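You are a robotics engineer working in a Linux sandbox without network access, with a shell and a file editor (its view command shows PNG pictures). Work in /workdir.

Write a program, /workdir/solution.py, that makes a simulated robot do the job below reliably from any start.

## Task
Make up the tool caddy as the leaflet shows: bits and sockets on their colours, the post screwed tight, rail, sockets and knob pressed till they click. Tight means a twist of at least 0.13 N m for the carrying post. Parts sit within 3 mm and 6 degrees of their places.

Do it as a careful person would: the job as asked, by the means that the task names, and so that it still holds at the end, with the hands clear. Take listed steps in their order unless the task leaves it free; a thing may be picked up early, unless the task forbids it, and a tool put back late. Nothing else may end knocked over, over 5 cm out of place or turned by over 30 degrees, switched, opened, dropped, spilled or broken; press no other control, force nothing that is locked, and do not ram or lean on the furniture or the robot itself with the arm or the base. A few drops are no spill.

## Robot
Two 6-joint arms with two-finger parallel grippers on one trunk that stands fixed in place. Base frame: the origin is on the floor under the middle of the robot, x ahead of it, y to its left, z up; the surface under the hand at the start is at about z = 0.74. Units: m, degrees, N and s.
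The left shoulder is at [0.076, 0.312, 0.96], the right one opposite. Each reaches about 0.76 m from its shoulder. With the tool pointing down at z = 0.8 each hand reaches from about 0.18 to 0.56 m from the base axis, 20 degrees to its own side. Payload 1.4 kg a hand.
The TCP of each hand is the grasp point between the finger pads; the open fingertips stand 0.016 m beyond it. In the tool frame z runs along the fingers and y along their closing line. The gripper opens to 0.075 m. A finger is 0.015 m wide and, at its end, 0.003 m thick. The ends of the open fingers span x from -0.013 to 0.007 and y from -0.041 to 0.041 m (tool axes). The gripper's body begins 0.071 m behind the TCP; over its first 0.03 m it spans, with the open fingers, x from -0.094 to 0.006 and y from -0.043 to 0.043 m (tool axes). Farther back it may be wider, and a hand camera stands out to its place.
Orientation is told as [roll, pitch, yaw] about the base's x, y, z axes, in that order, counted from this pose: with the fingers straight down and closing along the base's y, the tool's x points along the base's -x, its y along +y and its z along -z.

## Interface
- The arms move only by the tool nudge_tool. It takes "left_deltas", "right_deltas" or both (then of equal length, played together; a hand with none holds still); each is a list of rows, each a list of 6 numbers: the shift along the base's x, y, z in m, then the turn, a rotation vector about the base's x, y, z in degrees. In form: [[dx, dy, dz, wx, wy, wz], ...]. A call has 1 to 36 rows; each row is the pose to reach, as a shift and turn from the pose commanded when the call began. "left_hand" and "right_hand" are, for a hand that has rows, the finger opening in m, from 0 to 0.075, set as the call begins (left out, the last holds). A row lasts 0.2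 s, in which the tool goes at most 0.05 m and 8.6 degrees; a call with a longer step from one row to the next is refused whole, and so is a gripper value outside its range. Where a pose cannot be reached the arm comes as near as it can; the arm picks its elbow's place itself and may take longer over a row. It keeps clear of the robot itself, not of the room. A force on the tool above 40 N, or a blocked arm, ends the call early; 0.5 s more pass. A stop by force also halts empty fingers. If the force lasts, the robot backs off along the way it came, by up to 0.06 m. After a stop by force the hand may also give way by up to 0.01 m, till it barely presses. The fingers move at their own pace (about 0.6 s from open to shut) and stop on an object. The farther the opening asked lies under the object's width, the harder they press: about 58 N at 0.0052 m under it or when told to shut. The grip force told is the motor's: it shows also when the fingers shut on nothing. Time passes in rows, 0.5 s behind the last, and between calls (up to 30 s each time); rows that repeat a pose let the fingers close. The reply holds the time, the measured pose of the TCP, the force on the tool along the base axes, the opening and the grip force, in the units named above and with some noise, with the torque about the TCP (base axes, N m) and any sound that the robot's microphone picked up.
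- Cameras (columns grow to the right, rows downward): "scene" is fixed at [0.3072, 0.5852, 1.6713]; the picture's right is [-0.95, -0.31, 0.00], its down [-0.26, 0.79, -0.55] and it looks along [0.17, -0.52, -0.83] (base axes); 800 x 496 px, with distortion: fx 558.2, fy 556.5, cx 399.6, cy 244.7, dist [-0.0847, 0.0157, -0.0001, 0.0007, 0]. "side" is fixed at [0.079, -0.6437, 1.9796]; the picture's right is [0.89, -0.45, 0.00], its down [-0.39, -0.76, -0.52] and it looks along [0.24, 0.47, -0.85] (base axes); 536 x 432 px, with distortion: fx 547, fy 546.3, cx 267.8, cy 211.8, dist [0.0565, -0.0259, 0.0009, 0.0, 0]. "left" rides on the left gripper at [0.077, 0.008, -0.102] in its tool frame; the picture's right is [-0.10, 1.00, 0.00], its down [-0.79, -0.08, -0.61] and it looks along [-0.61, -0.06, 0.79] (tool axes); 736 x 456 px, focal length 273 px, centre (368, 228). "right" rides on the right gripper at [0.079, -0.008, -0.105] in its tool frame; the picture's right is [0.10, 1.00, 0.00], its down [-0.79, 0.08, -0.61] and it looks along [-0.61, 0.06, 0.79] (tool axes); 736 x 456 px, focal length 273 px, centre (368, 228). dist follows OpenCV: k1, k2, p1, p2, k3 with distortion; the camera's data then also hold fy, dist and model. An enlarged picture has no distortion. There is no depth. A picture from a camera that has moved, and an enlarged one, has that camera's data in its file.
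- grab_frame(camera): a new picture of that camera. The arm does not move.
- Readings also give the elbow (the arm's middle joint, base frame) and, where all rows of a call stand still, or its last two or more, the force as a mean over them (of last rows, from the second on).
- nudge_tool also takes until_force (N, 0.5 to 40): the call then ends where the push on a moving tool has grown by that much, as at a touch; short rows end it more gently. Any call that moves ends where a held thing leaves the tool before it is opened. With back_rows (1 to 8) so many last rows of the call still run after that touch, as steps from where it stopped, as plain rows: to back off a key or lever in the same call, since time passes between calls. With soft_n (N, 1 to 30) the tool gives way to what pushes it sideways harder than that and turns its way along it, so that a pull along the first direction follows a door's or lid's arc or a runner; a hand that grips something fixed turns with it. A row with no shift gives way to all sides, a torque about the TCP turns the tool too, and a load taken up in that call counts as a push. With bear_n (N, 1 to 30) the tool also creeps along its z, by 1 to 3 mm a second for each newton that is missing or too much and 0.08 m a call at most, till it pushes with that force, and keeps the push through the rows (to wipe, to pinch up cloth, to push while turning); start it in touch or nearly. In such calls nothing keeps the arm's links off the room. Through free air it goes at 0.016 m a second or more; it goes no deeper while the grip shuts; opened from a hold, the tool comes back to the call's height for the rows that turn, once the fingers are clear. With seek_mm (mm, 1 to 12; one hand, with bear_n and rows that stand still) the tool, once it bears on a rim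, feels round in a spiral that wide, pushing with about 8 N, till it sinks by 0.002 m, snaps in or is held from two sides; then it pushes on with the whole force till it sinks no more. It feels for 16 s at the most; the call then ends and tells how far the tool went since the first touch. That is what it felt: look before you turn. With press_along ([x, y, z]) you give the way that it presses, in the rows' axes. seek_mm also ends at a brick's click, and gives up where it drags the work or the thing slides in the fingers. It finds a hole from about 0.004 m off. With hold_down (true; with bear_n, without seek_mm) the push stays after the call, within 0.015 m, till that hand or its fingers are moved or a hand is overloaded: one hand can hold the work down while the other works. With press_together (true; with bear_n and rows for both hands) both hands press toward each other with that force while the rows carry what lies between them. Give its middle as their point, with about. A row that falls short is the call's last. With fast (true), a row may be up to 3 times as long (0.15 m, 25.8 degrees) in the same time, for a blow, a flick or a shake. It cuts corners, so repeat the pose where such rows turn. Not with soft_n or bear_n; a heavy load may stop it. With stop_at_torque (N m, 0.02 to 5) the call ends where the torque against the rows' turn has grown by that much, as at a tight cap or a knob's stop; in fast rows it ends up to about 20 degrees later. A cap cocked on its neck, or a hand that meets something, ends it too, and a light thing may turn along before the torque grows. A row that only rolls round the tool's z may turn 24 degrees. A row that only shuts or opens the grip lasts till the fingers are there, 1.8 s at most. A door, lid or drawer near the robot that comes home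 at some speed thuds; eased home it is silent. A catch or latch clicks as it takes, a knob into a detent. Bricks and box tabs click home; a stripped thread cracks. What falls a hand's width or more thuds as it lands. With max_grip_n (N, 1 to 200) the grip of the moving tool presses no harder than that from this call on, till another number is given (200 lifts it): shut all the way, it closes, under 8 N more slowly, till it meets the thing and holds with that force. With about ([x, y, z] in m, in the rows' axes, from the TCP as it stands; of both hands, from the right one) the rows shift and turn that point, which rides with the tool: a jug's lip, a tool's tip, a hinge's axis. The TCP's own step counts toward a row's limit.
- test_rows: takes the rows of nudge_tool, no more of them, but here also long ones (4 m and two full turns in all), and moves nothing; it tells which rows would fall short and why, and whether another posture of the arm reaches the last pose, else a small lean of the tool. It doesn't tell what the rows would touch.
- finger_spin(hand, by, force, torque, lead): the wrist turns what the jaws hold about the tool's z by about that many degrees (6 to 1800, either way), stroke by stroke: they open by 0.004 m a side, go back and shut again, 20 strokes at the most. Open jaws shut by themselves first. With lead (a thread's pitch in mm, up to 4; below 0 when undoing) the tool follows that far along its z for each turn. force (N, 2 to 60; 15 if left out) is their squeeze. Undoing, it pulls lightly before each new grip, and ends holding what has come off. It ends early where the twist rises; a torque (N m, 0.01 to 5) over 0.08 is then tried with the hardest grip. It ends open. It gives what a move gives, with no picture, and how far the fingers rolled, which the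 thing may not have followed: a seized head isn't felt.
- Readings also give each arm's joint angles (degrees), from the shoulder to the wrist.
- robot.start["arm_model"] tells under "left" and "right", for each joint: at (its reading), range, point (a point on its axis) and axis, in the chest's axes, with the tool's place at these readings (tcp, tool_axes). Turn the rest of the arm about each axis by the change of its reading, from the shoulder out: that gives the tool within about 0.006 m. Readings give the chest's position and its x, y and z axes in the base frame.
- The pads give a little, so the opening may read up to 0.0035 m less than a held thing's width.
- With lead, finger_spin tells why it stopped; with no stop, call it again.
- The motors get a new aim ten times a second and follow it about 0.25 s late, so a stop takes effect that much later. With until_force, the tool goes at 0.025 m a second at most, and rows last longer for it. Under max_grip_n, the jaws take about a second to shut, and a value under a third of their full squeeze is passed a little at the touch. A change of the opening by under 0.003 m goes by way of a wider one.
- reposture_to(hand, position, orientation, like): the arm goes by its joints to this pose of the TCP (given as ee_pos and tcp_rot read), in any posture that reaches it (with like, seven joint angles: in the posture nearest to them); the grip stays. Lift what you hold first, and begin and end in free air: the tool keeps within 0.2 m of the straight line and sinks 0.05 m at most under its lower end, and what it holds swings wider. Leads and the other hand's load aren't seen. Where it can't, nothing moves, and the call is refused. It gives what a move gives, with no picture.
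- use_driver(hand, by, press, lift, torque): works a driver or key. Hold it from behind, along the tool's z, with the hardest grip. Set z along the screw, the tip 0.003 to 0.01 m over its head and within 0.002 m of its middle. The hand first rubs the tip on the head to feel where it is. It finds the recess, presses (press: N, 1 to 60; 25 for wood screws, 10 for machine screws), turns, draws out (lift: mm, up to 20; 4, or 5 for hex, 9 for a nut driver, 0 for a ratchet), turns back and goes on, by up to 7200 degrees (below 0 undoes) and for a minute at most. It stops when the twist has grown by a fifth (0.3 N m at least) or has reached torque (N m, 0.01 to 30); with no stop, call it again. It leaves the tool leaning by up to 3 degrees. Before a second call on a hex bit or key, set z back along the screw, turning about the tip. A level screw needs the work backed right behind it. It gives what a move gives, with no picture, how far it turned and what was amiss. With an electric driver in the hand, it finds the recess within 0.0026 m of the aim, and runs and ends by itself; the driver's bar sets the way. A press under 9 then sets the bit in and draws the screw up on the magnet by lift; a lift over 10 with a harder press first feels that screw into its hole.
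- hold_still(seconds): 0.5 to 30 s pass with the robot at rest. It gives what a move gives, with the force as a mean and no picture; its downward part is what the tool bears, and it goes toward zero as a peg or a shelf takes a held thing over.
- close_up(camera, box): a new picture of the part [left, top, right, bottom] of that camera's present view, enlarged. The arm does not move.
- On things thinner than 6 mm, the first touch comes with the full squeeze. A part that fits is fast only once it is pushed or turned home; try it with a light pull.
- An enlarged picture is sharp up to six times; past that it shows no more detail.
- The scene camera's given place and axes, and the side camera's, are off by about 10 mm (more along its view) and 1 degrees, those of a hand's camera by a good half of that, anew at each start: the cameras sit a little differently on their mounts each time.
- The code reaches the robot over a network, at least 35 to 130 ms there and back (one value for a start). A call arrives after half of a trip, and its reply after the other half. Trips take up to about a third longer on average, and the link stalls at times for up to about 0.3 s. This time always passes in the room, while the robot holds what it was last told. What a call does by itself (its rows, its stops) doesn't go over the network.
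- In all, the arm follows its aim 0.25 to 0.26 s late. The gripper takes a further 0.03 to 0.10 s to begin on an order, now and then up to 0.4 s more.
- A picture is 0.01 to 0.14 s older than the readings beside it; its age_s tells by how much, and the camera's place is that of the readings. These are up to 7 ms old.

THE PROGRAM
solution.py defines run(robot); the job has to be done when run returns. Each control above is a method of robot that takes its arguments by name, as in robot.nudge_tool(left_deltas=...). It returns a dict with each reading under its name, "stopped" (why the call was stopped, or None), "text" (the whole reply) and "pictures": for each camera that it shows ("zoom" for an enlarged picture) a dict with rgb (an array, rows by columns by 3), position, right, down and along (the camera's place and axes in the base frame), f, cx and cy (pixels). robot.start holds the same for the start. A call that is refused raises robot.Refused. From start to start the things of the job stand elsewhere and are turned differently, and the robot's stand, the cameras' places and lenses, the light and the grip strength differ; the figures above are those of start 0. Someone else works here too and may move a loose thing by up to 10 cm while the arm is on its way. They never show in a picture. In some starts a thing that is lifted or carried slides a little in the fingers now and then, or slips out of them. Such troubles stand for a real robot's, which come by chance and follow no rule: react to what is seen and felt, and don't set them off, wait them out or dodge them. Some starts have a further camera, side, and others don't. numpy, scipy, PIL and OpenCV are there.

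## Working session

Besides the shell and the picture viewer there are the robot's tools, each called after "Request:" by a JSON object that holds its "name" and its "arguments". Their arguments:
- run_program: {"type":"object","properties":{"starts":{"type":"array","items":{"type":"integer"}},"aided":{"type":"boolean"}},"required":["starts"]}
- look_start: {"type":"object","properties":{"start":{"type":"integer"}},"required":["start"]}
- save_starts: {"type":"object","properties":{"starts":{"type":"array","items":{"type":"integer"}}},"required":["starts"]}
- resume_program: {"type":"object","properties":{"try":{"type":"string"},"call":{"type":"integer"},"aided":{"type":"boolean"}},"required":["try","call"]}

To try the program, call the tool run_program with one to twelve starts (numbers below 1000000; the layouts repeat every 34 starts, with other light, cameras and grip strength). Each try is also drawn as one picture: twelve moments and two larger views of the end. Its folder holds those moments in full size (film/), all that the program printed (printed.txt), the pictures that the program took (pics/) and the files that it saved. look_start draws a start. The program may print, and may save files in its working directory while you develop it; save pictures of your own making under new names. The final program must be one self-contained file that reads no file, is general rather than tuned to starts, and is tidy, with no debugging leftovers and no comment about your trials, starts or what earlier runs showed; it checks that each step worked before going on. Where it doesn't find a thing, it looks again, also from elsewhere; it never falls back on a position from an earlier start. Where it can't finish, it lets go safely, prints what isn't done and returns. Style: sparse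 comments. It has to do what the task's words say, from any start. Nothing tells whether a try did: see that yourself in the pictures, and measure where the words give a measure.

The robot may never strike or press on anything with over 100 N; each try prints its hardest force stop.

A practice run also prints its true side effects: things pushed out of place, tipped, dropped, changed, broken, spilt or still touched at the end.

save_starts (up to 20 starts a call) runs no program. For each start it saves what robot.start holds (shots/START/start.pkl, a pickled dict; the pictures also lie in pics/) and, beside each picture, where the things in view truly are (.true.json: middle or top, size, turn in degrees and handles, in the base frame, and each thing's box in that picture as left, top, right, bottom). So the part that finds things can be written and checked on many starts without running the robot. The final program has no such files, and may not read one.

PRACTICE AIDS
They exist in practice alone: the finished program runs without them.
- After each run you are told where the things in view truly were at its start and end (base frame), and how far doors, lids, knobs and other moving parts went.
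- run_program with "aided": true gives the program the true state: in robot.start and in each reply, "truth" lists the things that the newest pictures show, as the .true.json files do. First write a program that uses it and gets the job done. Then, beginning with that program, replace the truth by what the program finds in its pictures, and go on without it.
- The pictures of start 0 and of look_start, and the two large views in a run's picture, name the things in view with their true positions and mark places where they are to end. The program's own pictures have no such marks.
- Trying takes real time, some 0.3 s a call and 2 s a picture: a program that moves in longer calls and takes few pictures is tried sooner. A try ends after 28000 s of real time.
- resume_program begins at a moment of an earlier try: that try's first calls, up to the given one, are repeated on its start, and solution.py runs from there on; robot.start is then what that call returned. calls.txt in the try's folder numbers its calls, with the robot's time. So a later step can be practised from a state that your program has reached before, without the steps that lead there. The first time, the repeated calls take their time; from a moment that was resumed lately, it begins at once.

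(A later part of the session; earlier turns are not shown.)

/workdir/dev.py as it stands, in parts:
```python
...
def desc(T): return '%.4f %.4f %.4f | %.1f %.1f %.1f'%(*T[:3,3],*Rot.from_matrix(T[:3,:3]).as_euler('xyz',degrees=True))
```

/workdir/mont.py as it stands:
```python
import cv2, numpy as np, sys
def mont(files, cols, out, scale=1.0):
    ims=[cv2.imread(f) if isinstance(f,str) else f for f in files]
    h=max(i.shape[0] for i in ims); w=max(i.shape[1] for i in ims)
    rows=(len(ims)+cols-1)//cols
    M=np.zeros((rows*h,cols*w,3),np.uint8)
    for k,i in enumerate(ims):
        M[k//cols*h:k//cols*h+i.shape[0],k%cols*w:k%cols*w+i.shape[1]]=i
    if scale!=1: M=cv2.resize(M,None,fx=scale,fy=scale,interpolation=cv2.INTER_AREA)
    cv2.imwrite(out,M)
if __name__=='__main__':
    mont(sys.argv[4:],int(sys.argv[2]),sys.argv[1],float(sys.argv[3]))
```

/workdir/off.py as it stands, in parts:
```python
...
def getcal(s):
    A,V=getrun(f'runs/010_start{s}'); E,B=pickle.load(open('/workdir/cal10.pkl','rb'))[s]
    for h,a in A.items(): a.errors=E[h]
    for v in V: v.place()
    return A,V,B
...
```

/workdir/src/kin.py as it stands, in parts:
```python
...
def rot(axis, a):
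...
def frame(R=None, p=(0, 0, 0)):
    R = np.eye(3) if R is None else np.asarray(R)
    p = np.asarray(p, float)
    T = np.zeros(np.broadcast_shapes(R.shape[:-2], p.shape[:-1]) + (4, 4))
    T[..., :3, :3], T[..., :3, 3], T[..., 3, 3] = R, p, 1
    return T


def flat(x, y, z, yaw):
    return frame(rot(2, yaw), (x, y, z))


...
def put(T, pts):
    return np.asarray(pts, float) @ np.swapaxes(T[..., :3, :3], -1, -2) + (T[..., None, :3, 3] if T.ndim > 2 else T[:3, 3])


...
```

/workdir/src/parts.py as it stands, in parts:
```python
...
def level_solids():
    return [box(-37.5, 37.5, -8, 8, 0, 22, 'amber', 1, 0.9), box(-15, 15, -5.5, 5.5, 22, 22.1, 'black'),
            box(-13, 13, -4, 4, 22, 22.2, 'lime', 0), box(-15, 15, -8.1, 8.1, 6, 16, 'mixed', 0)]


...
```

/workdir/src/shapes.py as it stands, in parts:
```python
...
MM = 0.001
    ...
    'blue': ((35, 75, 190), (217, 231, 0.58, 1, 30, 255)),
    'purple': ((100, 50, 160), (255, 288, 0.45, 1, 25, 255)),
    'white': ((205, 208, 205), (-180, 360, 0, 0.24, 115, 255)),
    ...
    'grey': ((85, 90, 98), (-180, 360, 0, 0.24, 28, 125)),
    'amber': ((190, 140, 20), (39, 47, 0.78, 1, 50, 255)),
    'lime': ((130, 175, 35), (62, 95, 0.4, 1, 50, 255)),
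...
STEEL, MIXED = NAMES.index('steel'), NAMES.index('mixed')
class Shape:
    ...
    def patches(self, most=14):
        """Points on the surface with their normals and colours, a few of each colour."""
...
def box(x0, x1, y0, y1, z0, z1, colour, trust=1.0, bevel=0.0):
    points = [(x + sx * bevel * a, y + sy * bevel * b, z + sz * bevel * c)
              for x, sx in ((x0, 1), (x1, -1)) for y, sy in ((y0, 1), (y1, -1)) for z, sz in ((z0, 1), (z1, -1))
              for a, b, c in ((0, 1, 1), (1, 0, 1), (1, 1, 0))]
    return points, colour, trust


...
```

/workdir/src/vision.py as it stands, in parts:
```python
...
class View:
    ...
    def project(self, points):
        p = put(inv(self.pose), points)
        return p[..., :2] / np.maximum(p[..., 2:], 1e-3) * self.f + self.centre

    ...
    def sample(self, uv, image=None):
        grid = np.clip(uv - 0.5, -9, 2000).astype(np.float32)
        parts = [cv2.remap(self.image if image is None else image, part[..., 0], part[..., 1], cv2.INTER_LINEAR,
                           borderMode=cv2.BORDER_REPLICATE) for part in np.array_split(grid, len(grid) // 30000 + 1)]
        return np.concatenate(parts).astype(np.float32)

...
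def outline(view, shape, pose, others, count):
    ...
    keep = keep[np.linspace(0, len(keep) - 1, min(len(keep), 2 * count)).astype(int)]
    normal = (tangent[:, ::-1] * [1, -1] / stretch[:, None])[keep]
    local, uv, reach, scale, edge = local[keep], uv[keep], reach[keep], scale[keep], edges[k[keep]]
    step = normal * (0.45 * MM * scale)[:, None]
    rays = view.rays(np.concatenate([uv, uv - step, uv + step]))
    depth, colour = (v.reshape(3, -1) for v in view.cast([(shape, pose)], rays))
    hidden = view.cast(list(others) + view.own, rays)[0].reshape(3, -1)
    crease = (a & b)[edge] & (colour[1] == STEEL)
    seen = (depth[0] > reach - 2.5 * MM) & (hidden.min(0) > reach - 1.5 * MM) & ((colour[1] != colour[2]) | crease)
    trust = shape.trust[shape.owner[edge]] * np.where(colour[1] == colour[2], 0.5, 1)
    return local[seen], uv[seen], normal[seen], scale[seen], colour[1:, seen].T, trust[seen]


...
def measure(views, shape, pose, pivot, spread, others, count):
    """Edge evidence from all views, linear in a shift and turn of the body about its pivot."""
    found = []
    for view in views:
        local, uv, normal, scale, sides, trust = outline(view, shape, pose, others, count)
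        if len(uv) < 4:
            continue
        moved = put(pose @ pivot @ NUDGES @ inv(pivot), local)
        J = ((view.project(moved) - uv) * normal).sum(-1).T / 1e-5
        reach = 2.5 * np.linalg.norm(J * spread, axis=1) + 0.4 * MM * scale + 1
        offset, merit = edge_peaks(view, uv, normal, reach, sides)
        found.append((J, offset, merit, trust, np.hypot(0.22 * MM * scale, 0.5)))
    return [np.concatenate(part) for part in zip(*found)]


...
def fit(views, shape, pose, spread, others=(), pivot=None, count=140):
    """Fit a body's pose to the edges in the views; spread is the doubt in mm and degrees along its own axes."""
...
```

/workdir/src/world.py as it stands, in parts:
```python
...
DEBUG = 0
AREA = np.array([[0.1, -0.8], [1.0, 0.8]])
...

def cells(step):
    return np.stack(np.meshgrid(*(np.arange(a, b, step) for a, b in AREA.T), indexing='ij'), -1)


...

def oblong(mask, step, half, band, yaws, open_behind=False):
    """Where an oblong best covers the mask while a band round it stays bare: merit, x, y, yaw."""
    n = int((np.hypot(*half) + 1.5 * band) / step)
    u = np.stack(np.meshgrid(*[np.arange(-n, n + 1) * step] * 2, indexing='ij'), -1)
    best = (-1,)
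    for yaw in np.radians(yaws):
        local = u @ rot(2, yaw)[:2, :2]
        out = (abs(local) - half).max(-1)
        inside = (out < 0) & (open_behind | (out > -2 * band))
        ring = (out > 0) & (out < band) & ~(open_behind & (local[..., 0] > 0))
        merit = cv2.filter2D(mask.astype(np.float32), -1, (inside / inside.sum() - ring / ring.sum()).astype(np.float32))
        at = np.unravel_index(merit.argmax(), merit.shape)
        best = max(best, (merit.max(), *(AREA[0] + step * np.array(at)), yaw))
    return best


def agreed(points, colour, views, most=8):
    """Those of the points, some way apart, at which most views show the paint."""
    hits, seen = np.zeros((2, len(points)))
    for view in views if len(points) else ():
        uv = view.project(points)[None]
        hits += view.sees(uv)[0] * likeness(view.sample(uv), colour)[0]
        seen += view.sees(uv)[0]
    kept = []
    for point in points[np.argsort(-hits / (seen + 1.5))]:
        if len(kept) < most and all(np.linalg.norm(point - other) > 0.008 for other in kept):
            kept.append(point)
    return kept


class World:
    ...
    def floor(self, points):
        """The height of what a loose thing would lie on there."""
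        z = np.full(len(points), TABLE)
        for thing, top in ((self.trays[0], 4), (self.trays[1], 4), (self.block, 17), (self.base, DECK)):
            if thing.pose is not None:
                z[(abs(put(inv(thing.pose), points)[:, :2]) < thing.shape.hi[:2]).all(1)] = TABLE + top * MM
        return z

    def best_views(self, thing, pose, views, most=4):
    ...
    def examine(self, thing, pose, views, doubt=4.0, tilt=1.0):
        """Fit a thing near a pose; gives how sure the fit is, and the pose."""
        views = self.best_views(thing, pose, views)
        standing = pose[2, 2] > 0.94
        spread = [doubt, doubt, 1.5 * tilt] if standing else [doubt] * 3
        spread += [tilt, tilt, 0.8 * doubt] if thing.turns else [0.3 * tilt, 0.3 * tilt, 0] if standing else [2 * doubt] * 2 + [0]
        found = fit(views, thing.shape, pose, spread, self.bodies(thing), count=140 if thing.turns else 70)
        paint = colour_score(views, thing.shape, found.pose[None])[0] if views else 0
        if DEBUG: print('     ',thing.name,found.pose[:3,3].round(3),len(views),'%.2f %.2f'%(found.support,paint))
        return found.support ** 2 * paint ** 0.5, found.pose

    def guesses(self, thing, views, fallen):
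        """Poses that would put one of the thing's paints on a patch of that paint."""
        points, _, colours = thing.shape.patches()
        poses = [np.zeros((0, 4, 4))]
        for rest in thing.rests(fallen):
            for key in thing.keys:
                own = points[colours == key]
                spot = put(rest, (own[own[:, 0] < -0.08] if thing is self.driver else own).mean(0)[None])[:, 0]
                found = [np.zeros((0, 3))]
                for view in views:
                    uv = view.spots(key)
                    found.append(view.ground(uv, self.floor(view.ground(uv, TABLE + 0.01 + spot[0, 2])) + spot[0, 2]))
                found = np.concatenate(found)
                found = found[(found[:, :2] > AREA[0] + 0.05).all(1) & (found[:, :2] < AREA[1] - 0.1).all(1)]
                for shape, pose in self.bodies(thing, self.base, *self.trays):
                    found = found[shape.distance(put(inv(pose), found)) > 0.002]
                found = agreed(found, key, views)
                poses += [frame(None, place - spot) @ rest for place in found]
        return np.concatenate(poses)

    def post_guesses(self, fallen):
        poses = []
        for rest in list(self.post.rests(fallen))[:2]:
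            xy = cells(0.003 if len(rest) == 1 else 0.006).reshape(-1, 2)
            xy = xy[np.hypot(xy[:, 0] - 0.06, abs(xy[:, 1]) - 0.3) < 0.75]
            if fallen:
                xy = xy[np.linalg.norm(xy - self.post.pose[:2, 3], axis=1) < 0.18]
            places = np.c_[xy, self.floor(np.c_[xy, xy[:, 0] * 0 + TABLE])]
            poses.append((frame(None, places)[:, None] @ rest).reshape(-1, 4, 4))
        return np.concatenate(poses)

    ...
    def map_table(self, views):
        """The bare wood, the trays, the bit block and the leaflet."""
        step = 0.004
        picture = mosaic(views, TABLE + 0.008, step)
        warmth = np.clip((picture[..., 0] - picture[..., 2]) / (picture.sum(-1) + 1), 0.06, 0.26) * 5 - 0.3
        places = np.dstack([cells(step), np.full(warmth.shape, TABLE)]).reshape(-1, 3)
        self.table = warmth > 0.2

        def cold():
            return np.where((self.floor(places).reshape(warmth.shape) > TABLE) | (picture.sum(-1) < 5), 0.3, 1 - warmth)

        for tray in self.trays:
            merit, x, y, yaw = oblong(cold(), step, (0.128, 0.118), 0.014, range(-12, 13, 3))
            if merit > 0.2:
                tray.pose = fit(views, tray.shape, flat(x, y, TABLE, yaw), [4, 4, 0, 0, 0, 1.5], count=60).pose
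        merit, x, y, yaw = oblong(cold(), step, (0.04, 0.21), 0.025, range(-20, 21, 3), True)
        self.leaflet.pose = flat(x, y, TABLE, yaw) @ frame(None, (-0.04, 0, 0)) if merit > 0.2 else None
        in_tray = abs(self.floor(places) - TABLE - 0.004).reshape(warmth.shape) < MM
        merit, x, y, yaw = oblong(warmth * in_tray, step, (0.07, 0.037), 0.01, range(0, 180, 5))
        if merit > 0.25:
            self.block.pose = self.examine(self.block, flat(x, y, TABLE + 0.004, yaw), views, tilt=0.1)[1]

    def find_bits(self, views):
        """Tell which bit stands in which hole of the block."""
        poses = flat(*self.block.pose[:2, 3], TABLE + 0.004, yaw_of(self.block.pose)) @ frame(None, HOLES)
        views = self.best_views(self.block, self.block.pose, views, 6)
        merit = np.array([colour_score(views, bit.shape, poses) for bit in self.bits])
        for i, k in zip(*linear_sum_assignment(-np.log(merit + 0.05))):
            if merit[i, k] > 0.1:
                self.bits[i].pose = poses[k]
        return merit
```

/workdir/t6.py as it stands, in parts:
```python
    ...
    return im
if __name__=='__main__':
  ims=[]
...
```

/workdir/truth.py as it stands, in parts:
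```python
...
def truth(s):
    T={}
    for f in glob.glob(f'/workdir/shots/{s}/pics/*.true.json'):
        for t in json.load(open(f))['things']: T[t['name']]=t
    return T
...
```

View /workdir/v/a.png

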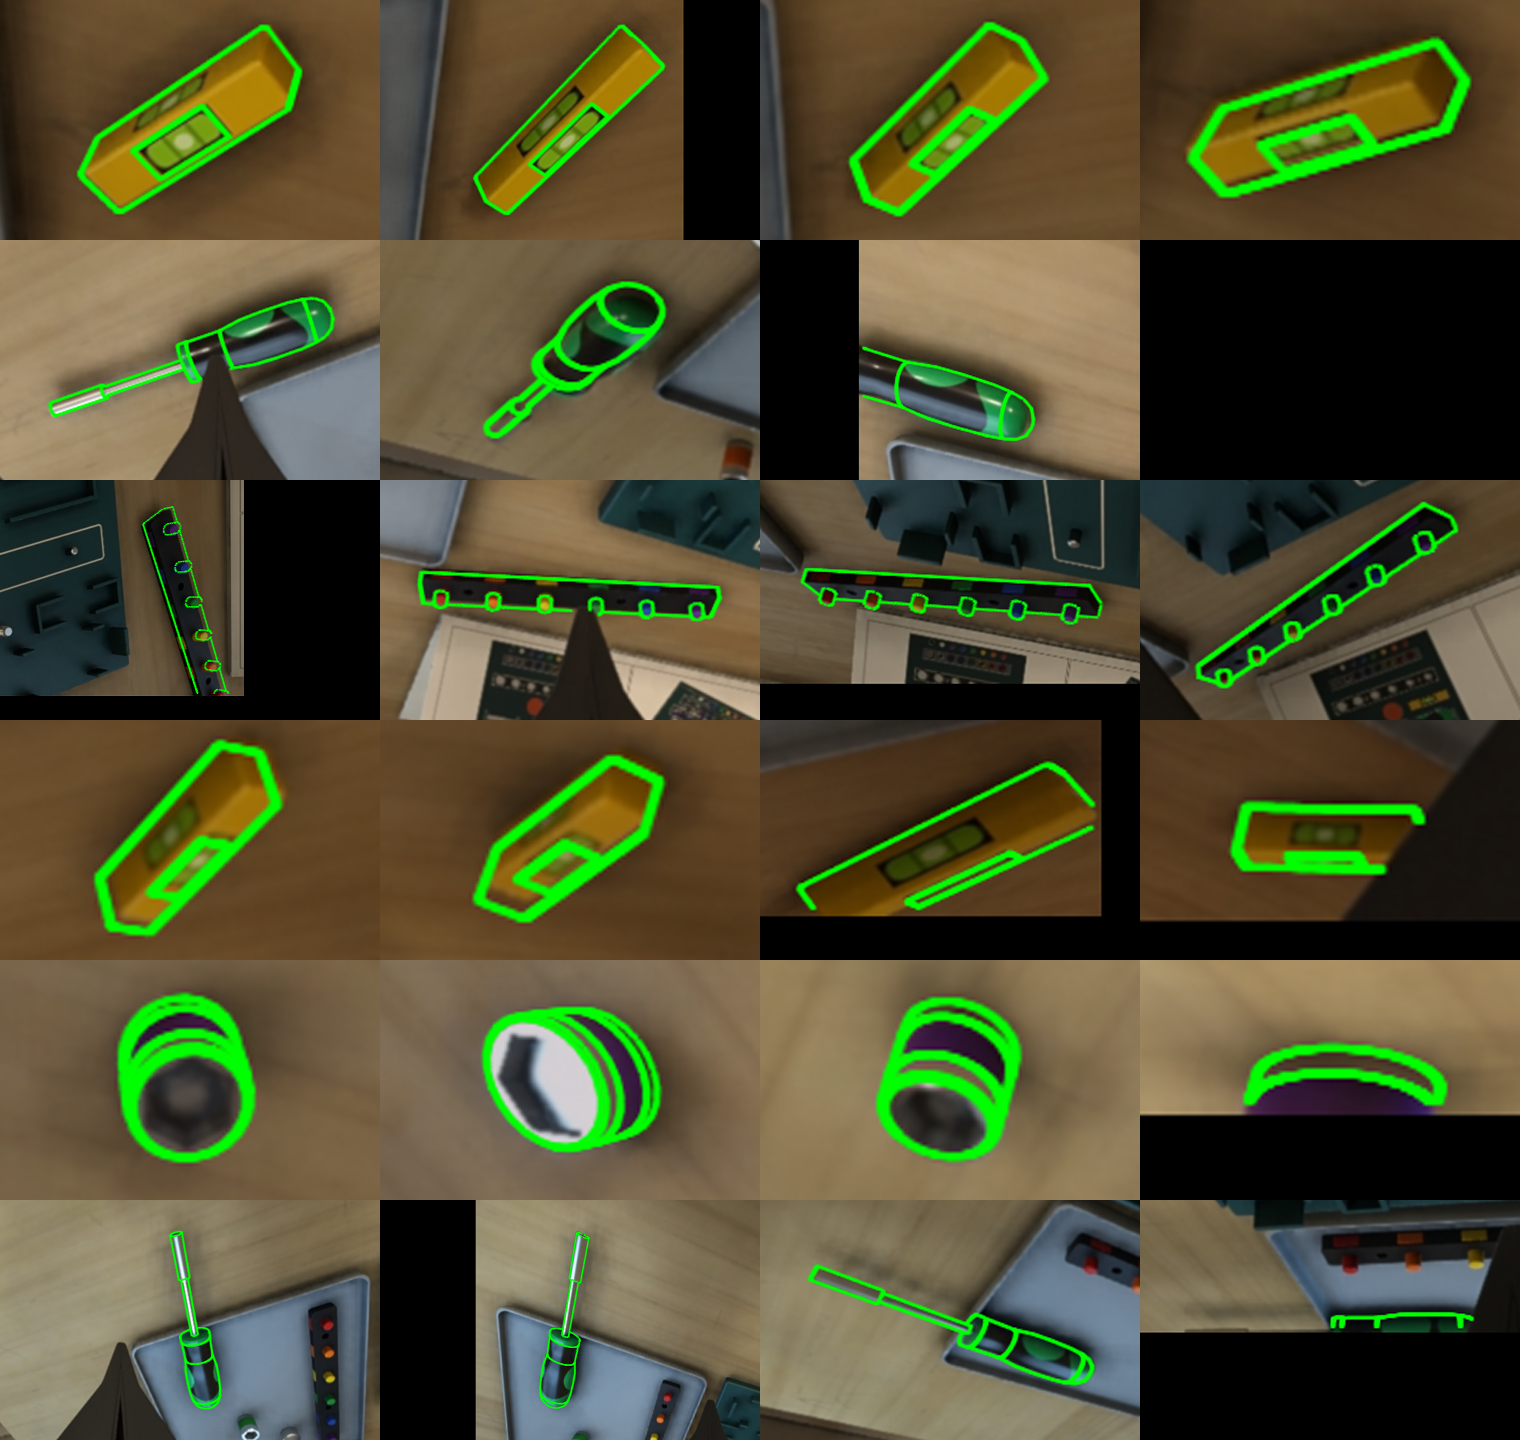

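```bash
cd /workdir && python3 - <<'E'
s=open('src/shapes.py').read()
s=s.replace("(255, 288, 0.45, 1, 25, 255)","(255, 304, 0.4, 1, 25, 255)").replace("(39, 47, 0.78, 1, 50, 255)","(37.5, 47, 0.8, 1, 50, 255)")
open('src/shapes.py','w').write(s)
s=open('src/parts.py').read()
s=s.replace("""box(-15, 15, -5.5, 5.5, 22, 22.1, 'black'),
            box(-13, 13, -4, 4, 22, 22.2, 'lime', 0), box(-15, 15, -8.1, 8.1, 6, 16, 'mixed', 0)]""","""box(-15, 15, -5.5, 5.5, 22, 22.1, 'mixed', 0),
            box(-13.5, 13.5, -4.3, 4.3, 22, 22.2, 'lime', 0.5), box(-15, 15, -8.1, 8.1, 6, 16, 'mixed', 0),
            box(-12, 12, -8.2, 8.2, 8, 14, 'lime', 0)]""")
open('src/parts.py','w').write(s)
s=open('src/vision.py').read()
s=s.replace("""    seen = (depth[0] > reach - 2.5 * MM) & (hidden.min(0) > reach - 1.5 * MM) & ((colour[1] != colour[2]) | crease)
""","""    border = (colour[1] != colour[2]) & ((colour[1:] != MIXED).all(0) | (colour[1:] < 0).any(0))
    seen = (depth[0] > reach - 2.5 * MM) & (hidden.min(0) > reach - 1.5 * MM) & (border | crease)
""")
s=s.replace("""        reach = 2.5 * np.linalg.norm(J * spread, axis=1) + 0.4 * MM * scale + 1
""","""        slop = (0.22 if len(views) == 1 else 0.6) * MM * scale
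        reach = 2.5 * np.linalg.norm(J * spread, axis=1) + 2 * slop + 1
""").replace("np.hypot(0.22 * MM * scale, 0.5)","np.hypot(slop, 0.5 if len(views) == 1 else 0.9)")
open('src/vision.py','w').write(s)
E
sed -i "s/if __name__=='__main__':/if __name__=='__main__':\n  import world/" t6.py
OMP_NUM_THREADS=1 python3 t6.py 1 2 3 13 18 30 | grep -v bits | sed 's/([^)]*)//g'
```

```text
1 map 2.3 ['0.5121 0.2027 0.7400 | -0.0 0.0 -0.3', '0.3195 0.6518 0.7400 | -0.0 -0.0 0.2', '0.4490 0.2128 0.7442 | -0.0 0.0 90.0', '0.0600 0.1214 0.7400 | 0.0 0.0 -2.0']
   holder 0.72  4.2s; rail 0.44  3.3s; driver 0.57  1.7s; level 0.60  1.9s; knob 0.64  0.4s; red so 0.70  0.7s; orange 0.72  0.6s; yellow 0.66  0.4s; green  0.81  0.4s; blue s 0.69  0.9s; purple 0.59  0.6s; post 0.51  5.5s;
2 map 2.3 ['0.5223 0.1511 0.7400 | -0.0 0.0 0.1', '0.6806 0.5932 0.7400 | -0.0 0.0 -0.2', '0.4594 0.1624 0.7439 | -0.0 -0.1 89.9', '0.7400 -0.1167 0.7400 | 0.0 0.0 1.0']
   holder 0.67  3.3s; rail 0.71  2.1s; driver 0.65  1.2s; level 0.82  1.3s; knob 0.53  0.5s; red so 0.64  0.7s; orange 0.74  0.7s; yellow 0.62  0.2s; green  0.80  0.3s; blue s 0.59  0.7s; purple 0.75  0.9s; post 0.62  5.0s;
3 map 2.3 ['0.5816 0.2004 0.7400 | -0.0 0.0 -0.2', '0.4337 0.6518 0.7400 | -0.0 0.0 -0.4', '0.5182 0.2129 0.7441 | -0.1 -0.0 89.5', '0.7520 -0.0106 0.7400 | 0.0 0.0 -2.0']
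   holder 0.52  3.3s; rail 0.38  2.0s; driver 0.29  1.4s; level 0.61  1.4s; knob 0.79  0.2s; red so 0.56  0.9s; orange 0.55  0.4s; yellow 0.38  0.6s; green  0.64  0.9s; blue s 0.61  0.9s; purple 0.50  0.5s; post 0.73  5.0s;
13 map 2.2 ['0.5836 0.1810 0.7400 | -0.0 0.0 0.0', '0.4399 0.5987 0.7400 | -0.0 0.0 -0.4', '0.5197 0.1866 0.7442 | -0.1 0.0 90.3', '0.5330 0.6670 0.7400 | 0.0 0.0 13.0']
   holder 0.48  3.2s; rail 0.50  2.1s; driver 0.43  1.2s; level 0.75  1.5s; knob 0.54  0.5s; red so 0.51  0.7s; orange 0.41  0.6s; yellow 0.57  0.7s; green  0.74  0.5s; blue s 0.70  0.4s; purple 0.62  0.6s; post 0.72  5.7s;
18 map 2.5 ['0.5531 0.2555 0.7400 | -0.0 -0.0 0.8', '0.4250 0.7045 0.7400 | -0.0 0.0 -0.2', '0.4916 0.2676 0.7442 | -0.0 0.0 90.1', '0.5520 0.7913 0.7400 | 0.0 0.0 1.0']
   holder 0.49  4.2s; rail 0.48  2.7s; driver 0.70  1.6s; level 0.39  1.6s; knob 0.73  0.5s; red so 0.47  1.0s; orange 0.70  0.6s; yellow 0.71  0.4s; green  0.56  0.7s; blue s 0.11  1.0s; purple 0.74  1.1s; post 0.15  5.1s;
30 map 2.2 ['0.5042 0.1652 0.7400 | -0.0 -0.0 1.5', '0.6560 0.6162 0.7400 | -0.0 0.0 0.5', '0.4416 0.1731 0.7442 | -0.0 0.1 91.5', '0.0600 0.1574 0.7400 | 0.0 0.0 -2.0']
   holder 0.48  3.4s; rail 0.76  1.8s; driver 0.44  1.4s; level 0.75  1.6s; knob 0.84  0.5s; red so 0.61  0.4s; orange 0.78  0.4s; yellow 0.63  0.2s; green  0.74  0.3s; blue s 0.73  0.7s; purple 0.53  0.9s; post 0.69  5.3s;
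```

View /workdir/v/a.png

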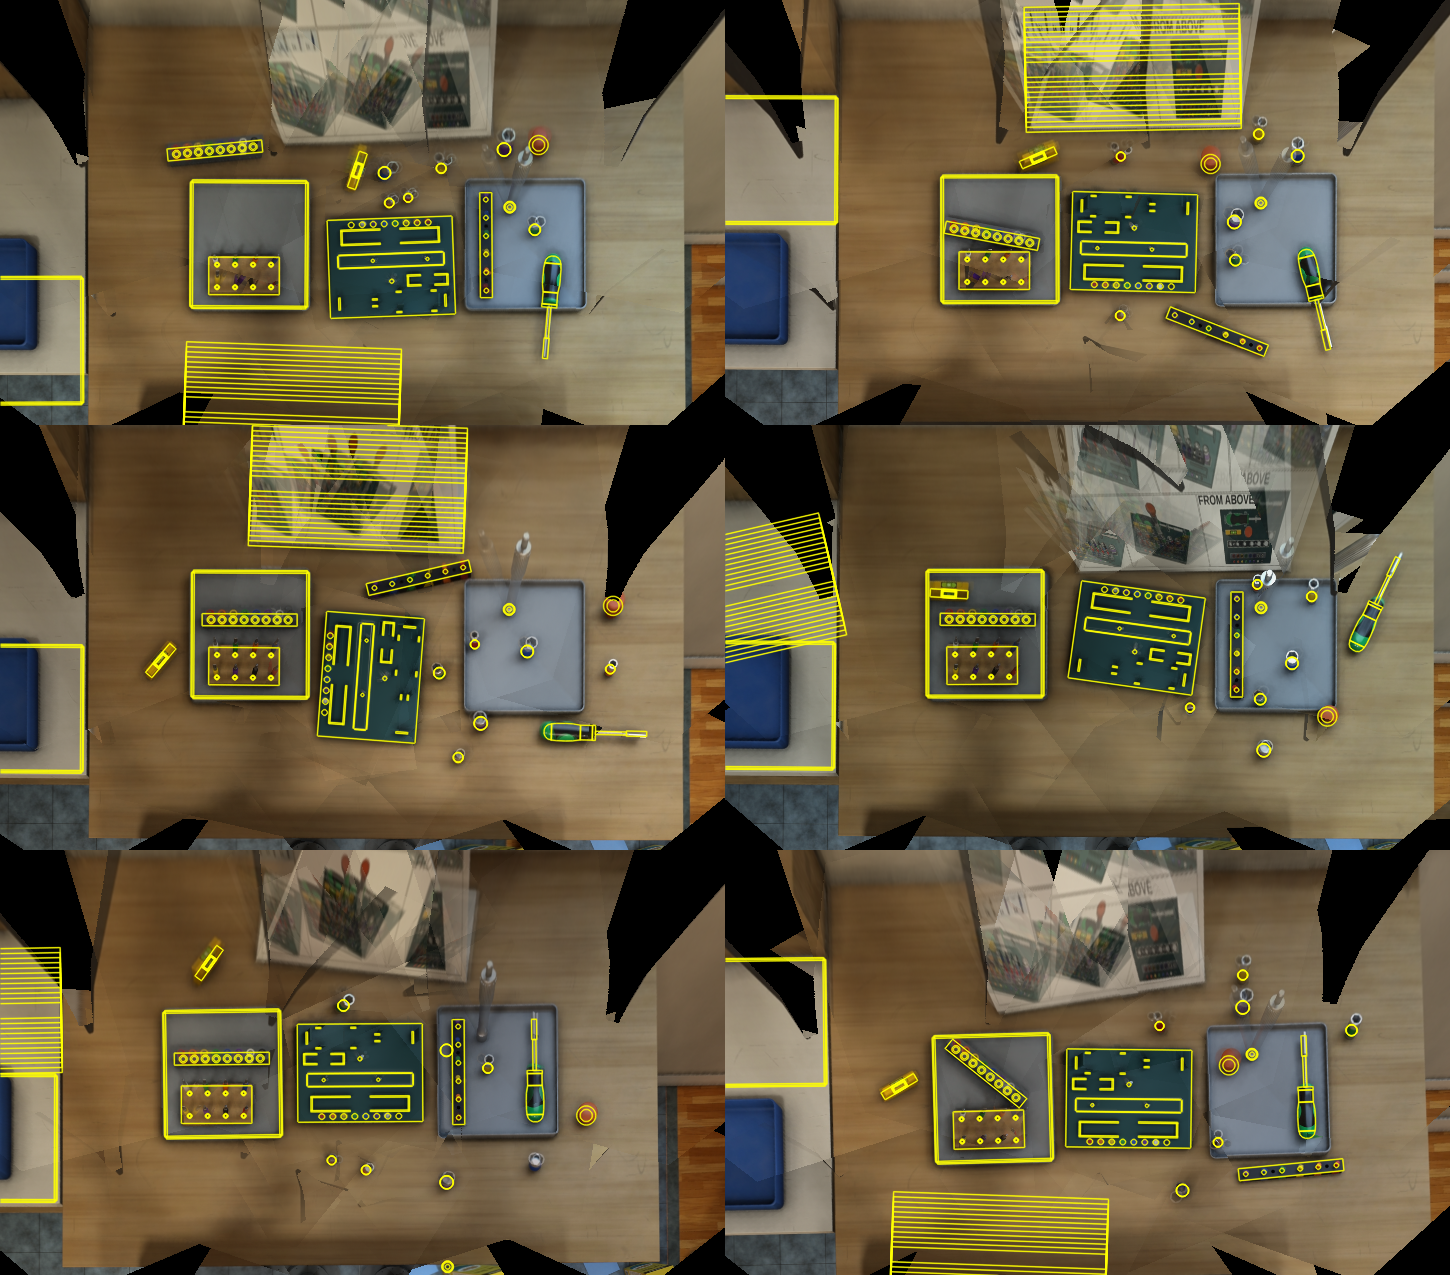

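```bash
cd /workdir && python3 - <<'E'
s=open('src/world.py').read()
a=s.index('def oblong'); b=s.index('def agreed')
s=s[:a]+'''def oblong(tone, step, half, band, yaws, sides=4):
    """Where the tone best steps down across all the sides of an oblong: merit, x, y, yaw."""
    n = int((np.hypot(*half) + 1.5 * band) / step)
    u = np.stack(np.meshgrid(*[np.arange(-n, n + 1) * step] * 2, indexing='ij'), -1)
    best = (-1,)
    for yaw in np.radians(yaws):
        local, merit = u @ rot(2, yaw)[:2, :2], 1
        for axis, sign in ((0, -1), (1, -1), (1, 1), (0, 1))[:sides]:
            out = sign * local[..., axis] - half[axis]
            kernel = -np.sign(out) * (abs(out) < band) * (abs(local[..., 1 - axis]) < half[1 - axis])
            contrast = cv2.filter2D(tone.astype(np.float32), -1, (2 * kernel / abs(kernel).sum()).astype(np.float32))
            merit = merit * np.clip(contrast, 0.01, 0.5) ** (1 / sides)
        at = np.unravel_index(merit.argmax(), merit.shape)
        best = max(best, (merit.max(), *(AREA[0] + step * np.array(at)), yaw))
    return best


'''+s[b:]
a=s.index('        warmth = np.clip'); b=s.index('    def find_bits')
s=s[:a]+'''        warmth = 5 * (picture[..., 0] - picture[..., 2]) / (picture.sum(-1) + 1)
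        places = np.dstack([cells(step), np.full(warmth.shape, TABLE)]).reshape(-1, 3)
        self.table = warmth > 0.3

        def cold():
            taken = (self.floor(places).reshape(warmth.shape) > TABLE) | (picture.sum(-1) < 5)
            return -np.where(taken, np.median(warmth[self.table]), warmth)

        for tray in self.trays:
            merit, x, y, yaw = oblong(cold(), step, (0.128, 0.118), 0.014, range(-12, 13, 4))
            if DEBUG: print('tray', merit)
            if merit > 0.15:
                tray.pose = fit(views, tray.shape, flat(x, y, TABLE, yaw), [4, 4, 0, 0, 0, 1.5], count=60).pose
        merit, x, y, yaw = oblong(cold(), step, (0.03, 0.22), 0.035, range(-20, 21, 4), 3)
        if DEBUG: print('leaflet', merit)
        self.leaflet.pose = flat(x, y, TABLE, yaw) @ frame(None, (-0.03, 0, 0)) if merit > 0.12 and x > 0.5 else None
        in_tray = abs(self.floor(places) - TABLE - 0.004).reshape(warmth.shape) < MM
        merit, x, y, yaw = oblong(warmth * in_tray, step, (0.07, 0.037), 0.01, range(0, 180, 6))
        if DEBUG: print('block', merit)
        if merit > 0.2:
            self.block.pose = self.examine(self.block, flat(x, y, TABLE + 0.004, yaw), views, tilt=0.1)[1]

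'''+s[b:]
s=s.replace("agreed(found, key, views)","agreed(found, key, views, 8 if len(rest) > 1 else 60)").replace("views, most=8):\n    \"\"\"Those","views, most):\n    \"\"\"Those")
s=s.replace("found = found[(found[:, :2] > AREA[0] + 0.05).all(1) & (found[:, :2] < AREA[1] - 0.1).all(1)]","found = found[in_range(found)]")
s=s.replace("xy = xy[np.hypot(xy[:, 0] - 0.06, abs(xy[:, 1]) - 0.3) < 0.75]","xy = xy[in_range(xy)]")
s=s.replace("def cells(step):",'''def in_range(points):
    x, y = points[..., 0], points[..., 1]
    return (x > 0.19) & (abs(y) < 0.72) & (np.hypot(x - 0.06, abs(y) - 0.3) < 0.8)


def cells(step):''')
s=s.replace("        if DEBUG: print('     ',","        if DEBUG > 1: print('     ',")
open('src/world.py','w').write(s)
E
sed -i "s/  import world$/  import world; world.DEBUG=1/" t6.py
OMP_NUM_THREADS=1 python3 t6.py 1 2 3 13 18 30 | grep -v bits | sed 's/([^)]*)//g' | sed 's/\([0-9]\.[0-9][0-9]\)[0-9]\{4,\}/\1/g' | tr '\n' ' '
```

```text
tray 0.50 tray 0.49 leaflet 0.5 block 0.50 1 map 4.1 ['0.5117 0.2015 0.7400 | -0.0 -0.0 0.4', '0.5126 -0.3519 0.7400 | -0.0 -0.0 0.4', '0.4490 0.2128 0.7442 | -0.0 0.0 90.0', None]    holder 0.72  4.1s; rail 0.41  2.8s; driver 0.59  1.6s; level 0.60  1.7s; knob 0.64  0.4s; red so 0.70  0.7s; orange 0.71  0.6s; yellow 0.66  0.5s; green  0.81  0.8s; blue s 0.70  1.0s; purple 0.59  0.6s; post 0.55  5.1s; tray 0.50 tray 0.50 leaflet 0.5 block 0.48 2 map 4.3 ['0.5212 -0.4033 0.7400 | 0.0 -0.0 -0.1', '0.5224 0.1510 0.7400 | -0.0 0.0 0.2', '0.4594 0.1624 0.7439 | -0.0 -0.1 89.9', None]    holder 0.67  3.5s; rail 0.71  2.5s; driver 0.66  1.6s; level 0.82  1.7s; knob 0.53  0.8s; red so 0.64  0.8s; orange 0.74  0.8s; yellow 0.62  0.4s; green  0.81  0.7s; blue s 0.58  1.0s; purple 0.75  1.1s; post 0.60  5.7s; tray 0.50 tray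 0.49 leaflet 0.5 block 0.50 3 map 4.0 ['0.5823 0.2004 0.7400 | -0.0 0.0 -0.2', '0.5575 -0.3505 0.7400 | 0.0 0.0 -0.0', '0.5181 0.2129 0.7441 | -0.1 -0.0 89.7', None]    holder 0.52  3.5s; rail 0.38  2.4s; driver 0.35  1.4s; level 0.61  1.6s; knob 0.79  0.3s; red so 0.55  0.6s; orange 0.53  0.5s; yellow 0.39  0.8s; green  0.64  0.8s; blue s 0.53  0.9s; purple 0.50  0.6s; post 0.73  5.2s; tray 0.50 tray 0.50 leaflet 0.5 block 0.50 13 map 4.3 ['0.5832 0.1766 0.7400 | -0.0 0.0 0.5', '0.5618 -0.4000 0.7400 | 0.0 -0.0 -0.3', '0.5196 0.1866 0.7442 | -0.1 0.0 90.5', '0.4832 0.7877 0.7400 | 0.0 0.0 16.0']    holder 0.48  3.5s; rail 0.69  2.2s; driver 0.43  1.2s; level 0.75  1.6s; knob 0.57  0.5s; red so 0.51  0.8s; orange 0.46  0.9s; yellow 0.60  0.7s; green  0.76  0.9s; blue s 0.49  0.8s; purple 0.62  1.1s; post 0.73  5.3s; tray 0.50 tray 0.49 leaflet 0.5 block 0.50 18 map 4.5 ['0.5533 0.2555 0.7400 | -0.0 0.0 0.9', '0.5605 -0.2968 0.7400 | -0.0 0.0 0.7', '0.4915 0.2676 0.7442 | -0.0 0.0 90.1', None]    holder 0.49  4.0s; rail 0.50  2.4s; driver 0.71  1.5s; level 0.39  1.7s; knob 0.73  0.6s; red so 0.46  1.1s; orange 0.70  0.6s; yellow 0.71  0.9s; green  0.56  1.0s; blue s 0.14  1.1s; purple 0.70  0.9s; post 0.64  5.2s; tray 0.50 tray 0.50 leaflet 0.5 block 0.50 30 map 4.1 ['0.5042 0.1652 0.7400 | -0.0 -0.0 1.6', '0.5211 -0.3891 0.7400 | 0.0 -0.0 3.0', '0.4415 0.1731 0.7442 | -0.0 0.1 91.4', None]    holder 0.48  3.6s; rail 0.65  1.9s; driver 0.55  1.3s; level 0.75  1.5s; knob 0.84  0.5s; red so 0.61  0.6s; orange 0.79  0.5s; yellow 0.63  0.4s; green  0.74  0.6s; blue s 0.73  0.8s; purple 0.53  0.9s; post 0.69  4.7s; 
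```

View /workdir/v/a.png

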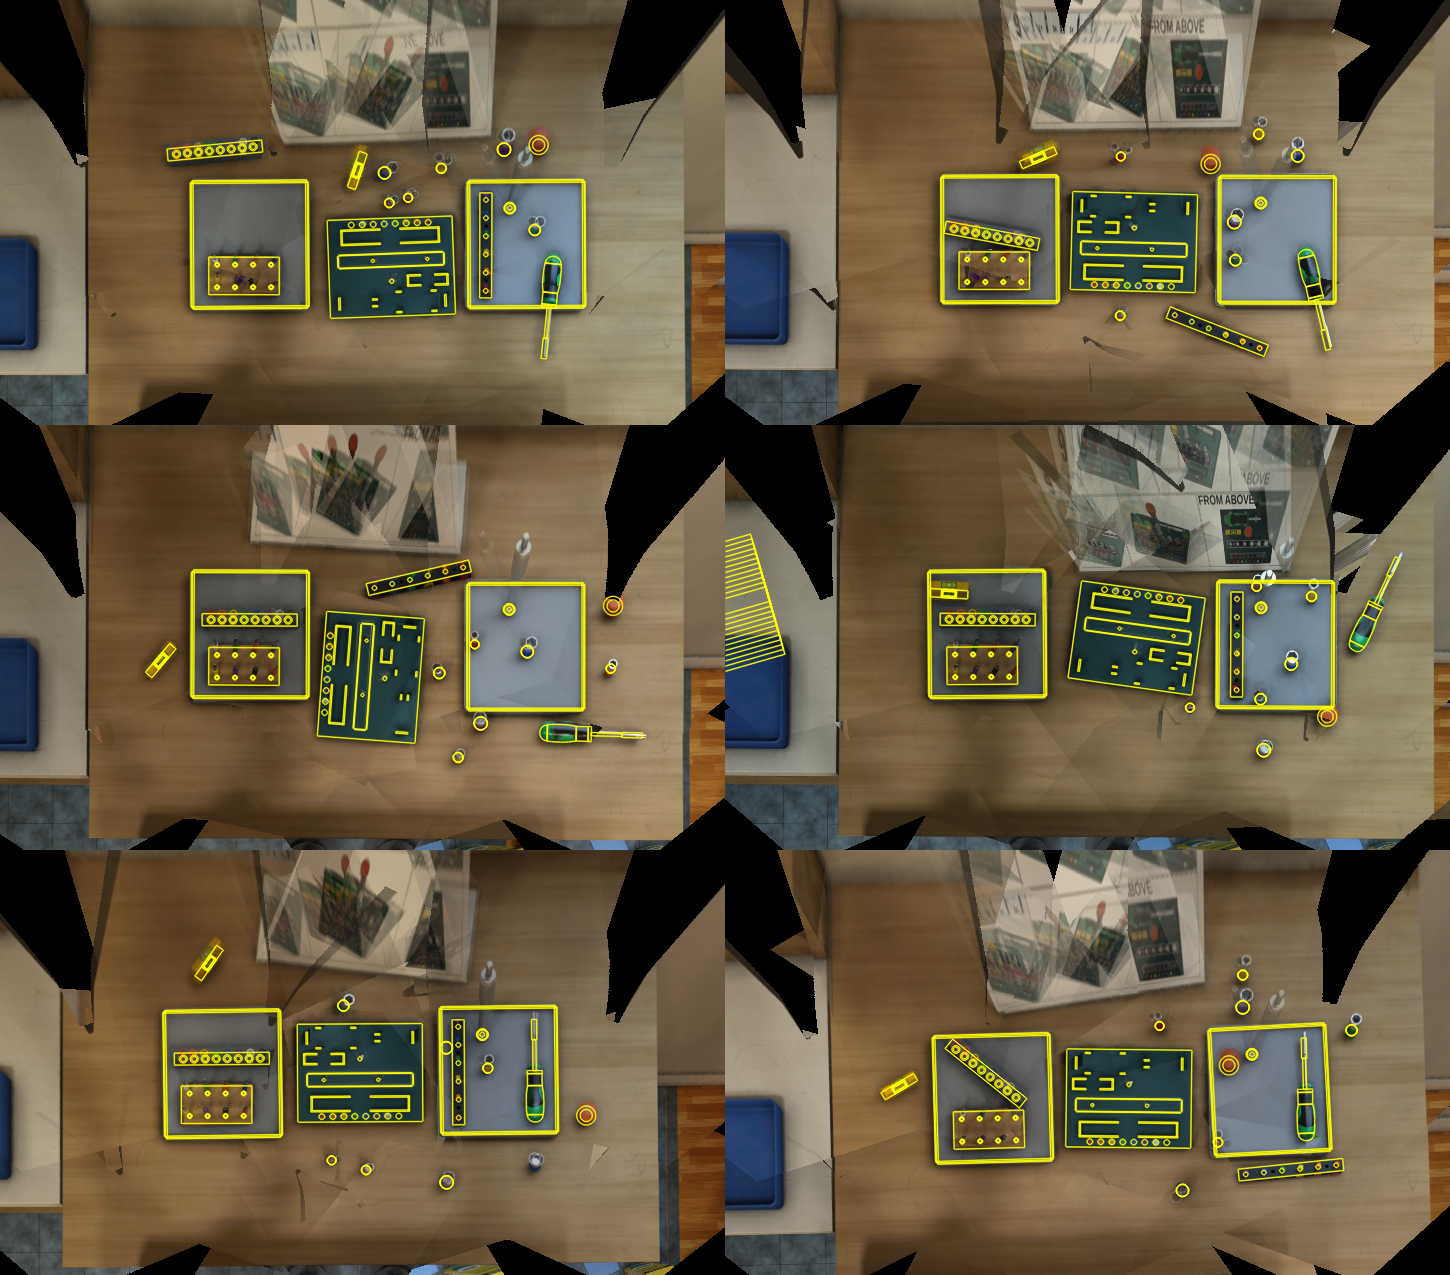

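```bash
cd /workdir && python3 - <<'E'
s=open('src/world.py').read()
s=s.replace("yaws, sides=4):","yaws, sides=4, zone=1):").replace("local, merit = u @ rot(2, yaw)[:2, :2], 1","local, merit = u @ rot(2, yaw)[:2, :2], zone")
s=s.replace("np.clip(contrast, 0.01, 0.5) ** (1 / sides)","np.tanh(np.maximum(contrast, 0.01)) ** (1 / sides)")
s=s.replace("""oblong(cold(), step, (0.03, 0.22), 0.035, range(-20, 21, 4), 3)""","""oblong(cold(), step, (0.03, 0.22), 0.035, range(-20, 21, 4), 3, (abs(cells(step) - (0.8, 0)) < (0.22, 0.36)).all(-1))""").replace(" and x > 0.5 else"," else")
open('src/world.py','w').write(s)
E
cat > t5.py <<'E'
from t6 import *
import world; world.DEBUG=1
from mont import mont
ims=[]
for s in (1,2,3,13,30,18):
    A,V,B=getcal(s); W=World(); W.base.pose=B; T=truth(s); W.map_table(V); print([desc(t.pose) for t in (*W.trays,W.leaflet)])
world.DEBUG=2
t=W.sockets[4]; sure,P=W.examine(t,flat(.378,-.372,.74,0),V)
for v in W.best_views(t,P,V):
    pts,nn,cc=t.shape.patches(); k=((nn@P[:3,:3].T)@(v.eye-P[:3,3])>.3*np.linalg.norm(v.eye-P[:3,3]))
    hsv=cv2.cvtColor(v.sample(v.project(put(P,pts))[None]),cv2.COLOR_RGB2HSV)[0]
    print('   ',[(NAMES[c],np.median(hsv[k&(cc==c)],0).round(2).tolist()) for c in np.unique(cc[k])])
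E
OMP_NUM_THREADS=1 python3 t5.py | sed 's/\([0-9]\.[0-9][0-9]\)[0-9]\{5,\}/\1/g' | tr '\n' ' '
```

```text
tray 0.62 tray 0.604201 leaflet 0.42 block 0.63 ['0.5121 0.2027 0.7400 | -0.0 0.0 -0.3', '0.5126 -0.3520 0.7400 | 0.0 -0.0 0.3', '0.7341 -0.0701 0.7400 | 0.0 0.0 4.0'] tray 0.60 tray 0.59 leaflet 0.47 block 0.59 ['0.5223 0.1511 0.7400 | -0.0 0.0 0.1', '0.5211 -0.4040 0.7400 | 0.0 -0.0 -0.3', '0.7341 -0.1219 0.7400 | 0.0 0.0 -4.0'] tray 0.62 tray 0.55 leaflet 0.48 block 0.65 ['0.5823 0.2004 0.7400 | -0.0 0.0 -0.2', '0.5575 -0.3505 0.7400 | 0.0 0.0 -0.1', '0.7581 -0.0099 0.7400 | 0.0 0.0 -4.0'] tray 0.58 tray 0.57 leaflet 0.49 block 0.64 ['0.5618 -0.4000 0.7400 | 0.0 -0.0 -0.3', '0.5836 0.1809 0.7400 | -0.0 0.0 -0.0', '0.7100 -0.2160 0.7400 | 0.0 0.0 0.0'] tray 0.61 tray 0.58 leaflet 0.53 block 0.62 ['0.5042 0.1652 0.7400 | -0.0 -0.0 1.6', '0.5213 -0.3891 0.7400 | 0.0 -0.0 2.8', '0.7063 -0.0482 0.7400 | 0.0 0.0 8.0'] tray 0.60 tray 0.58 leaflet 0.43 block 0.629871 ['0.5534 0.2555 0.7400 | -0.0 0.0 0.9', '0.5605 -0.2968 0.7400 | -0.0 0.0 0.8', '0.7740 -0.0280 0.7400 | 0.0 0.0 0.0']       blue socket [ 0.372 -0.369  0.743] 3 0.91 0.55     [('blue', [240.0, 0.25, 61.0]), ('steel', [208.0, 0.17, 111.0])]     [('blue', [227.27, 0.54, 61.0]), ('steel', [213.0, 0.10, 116.0])]     [('blue', [240.0, 0.23, 66.0]), ('steel', [37.24, 0.20, 71.0])] 
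```

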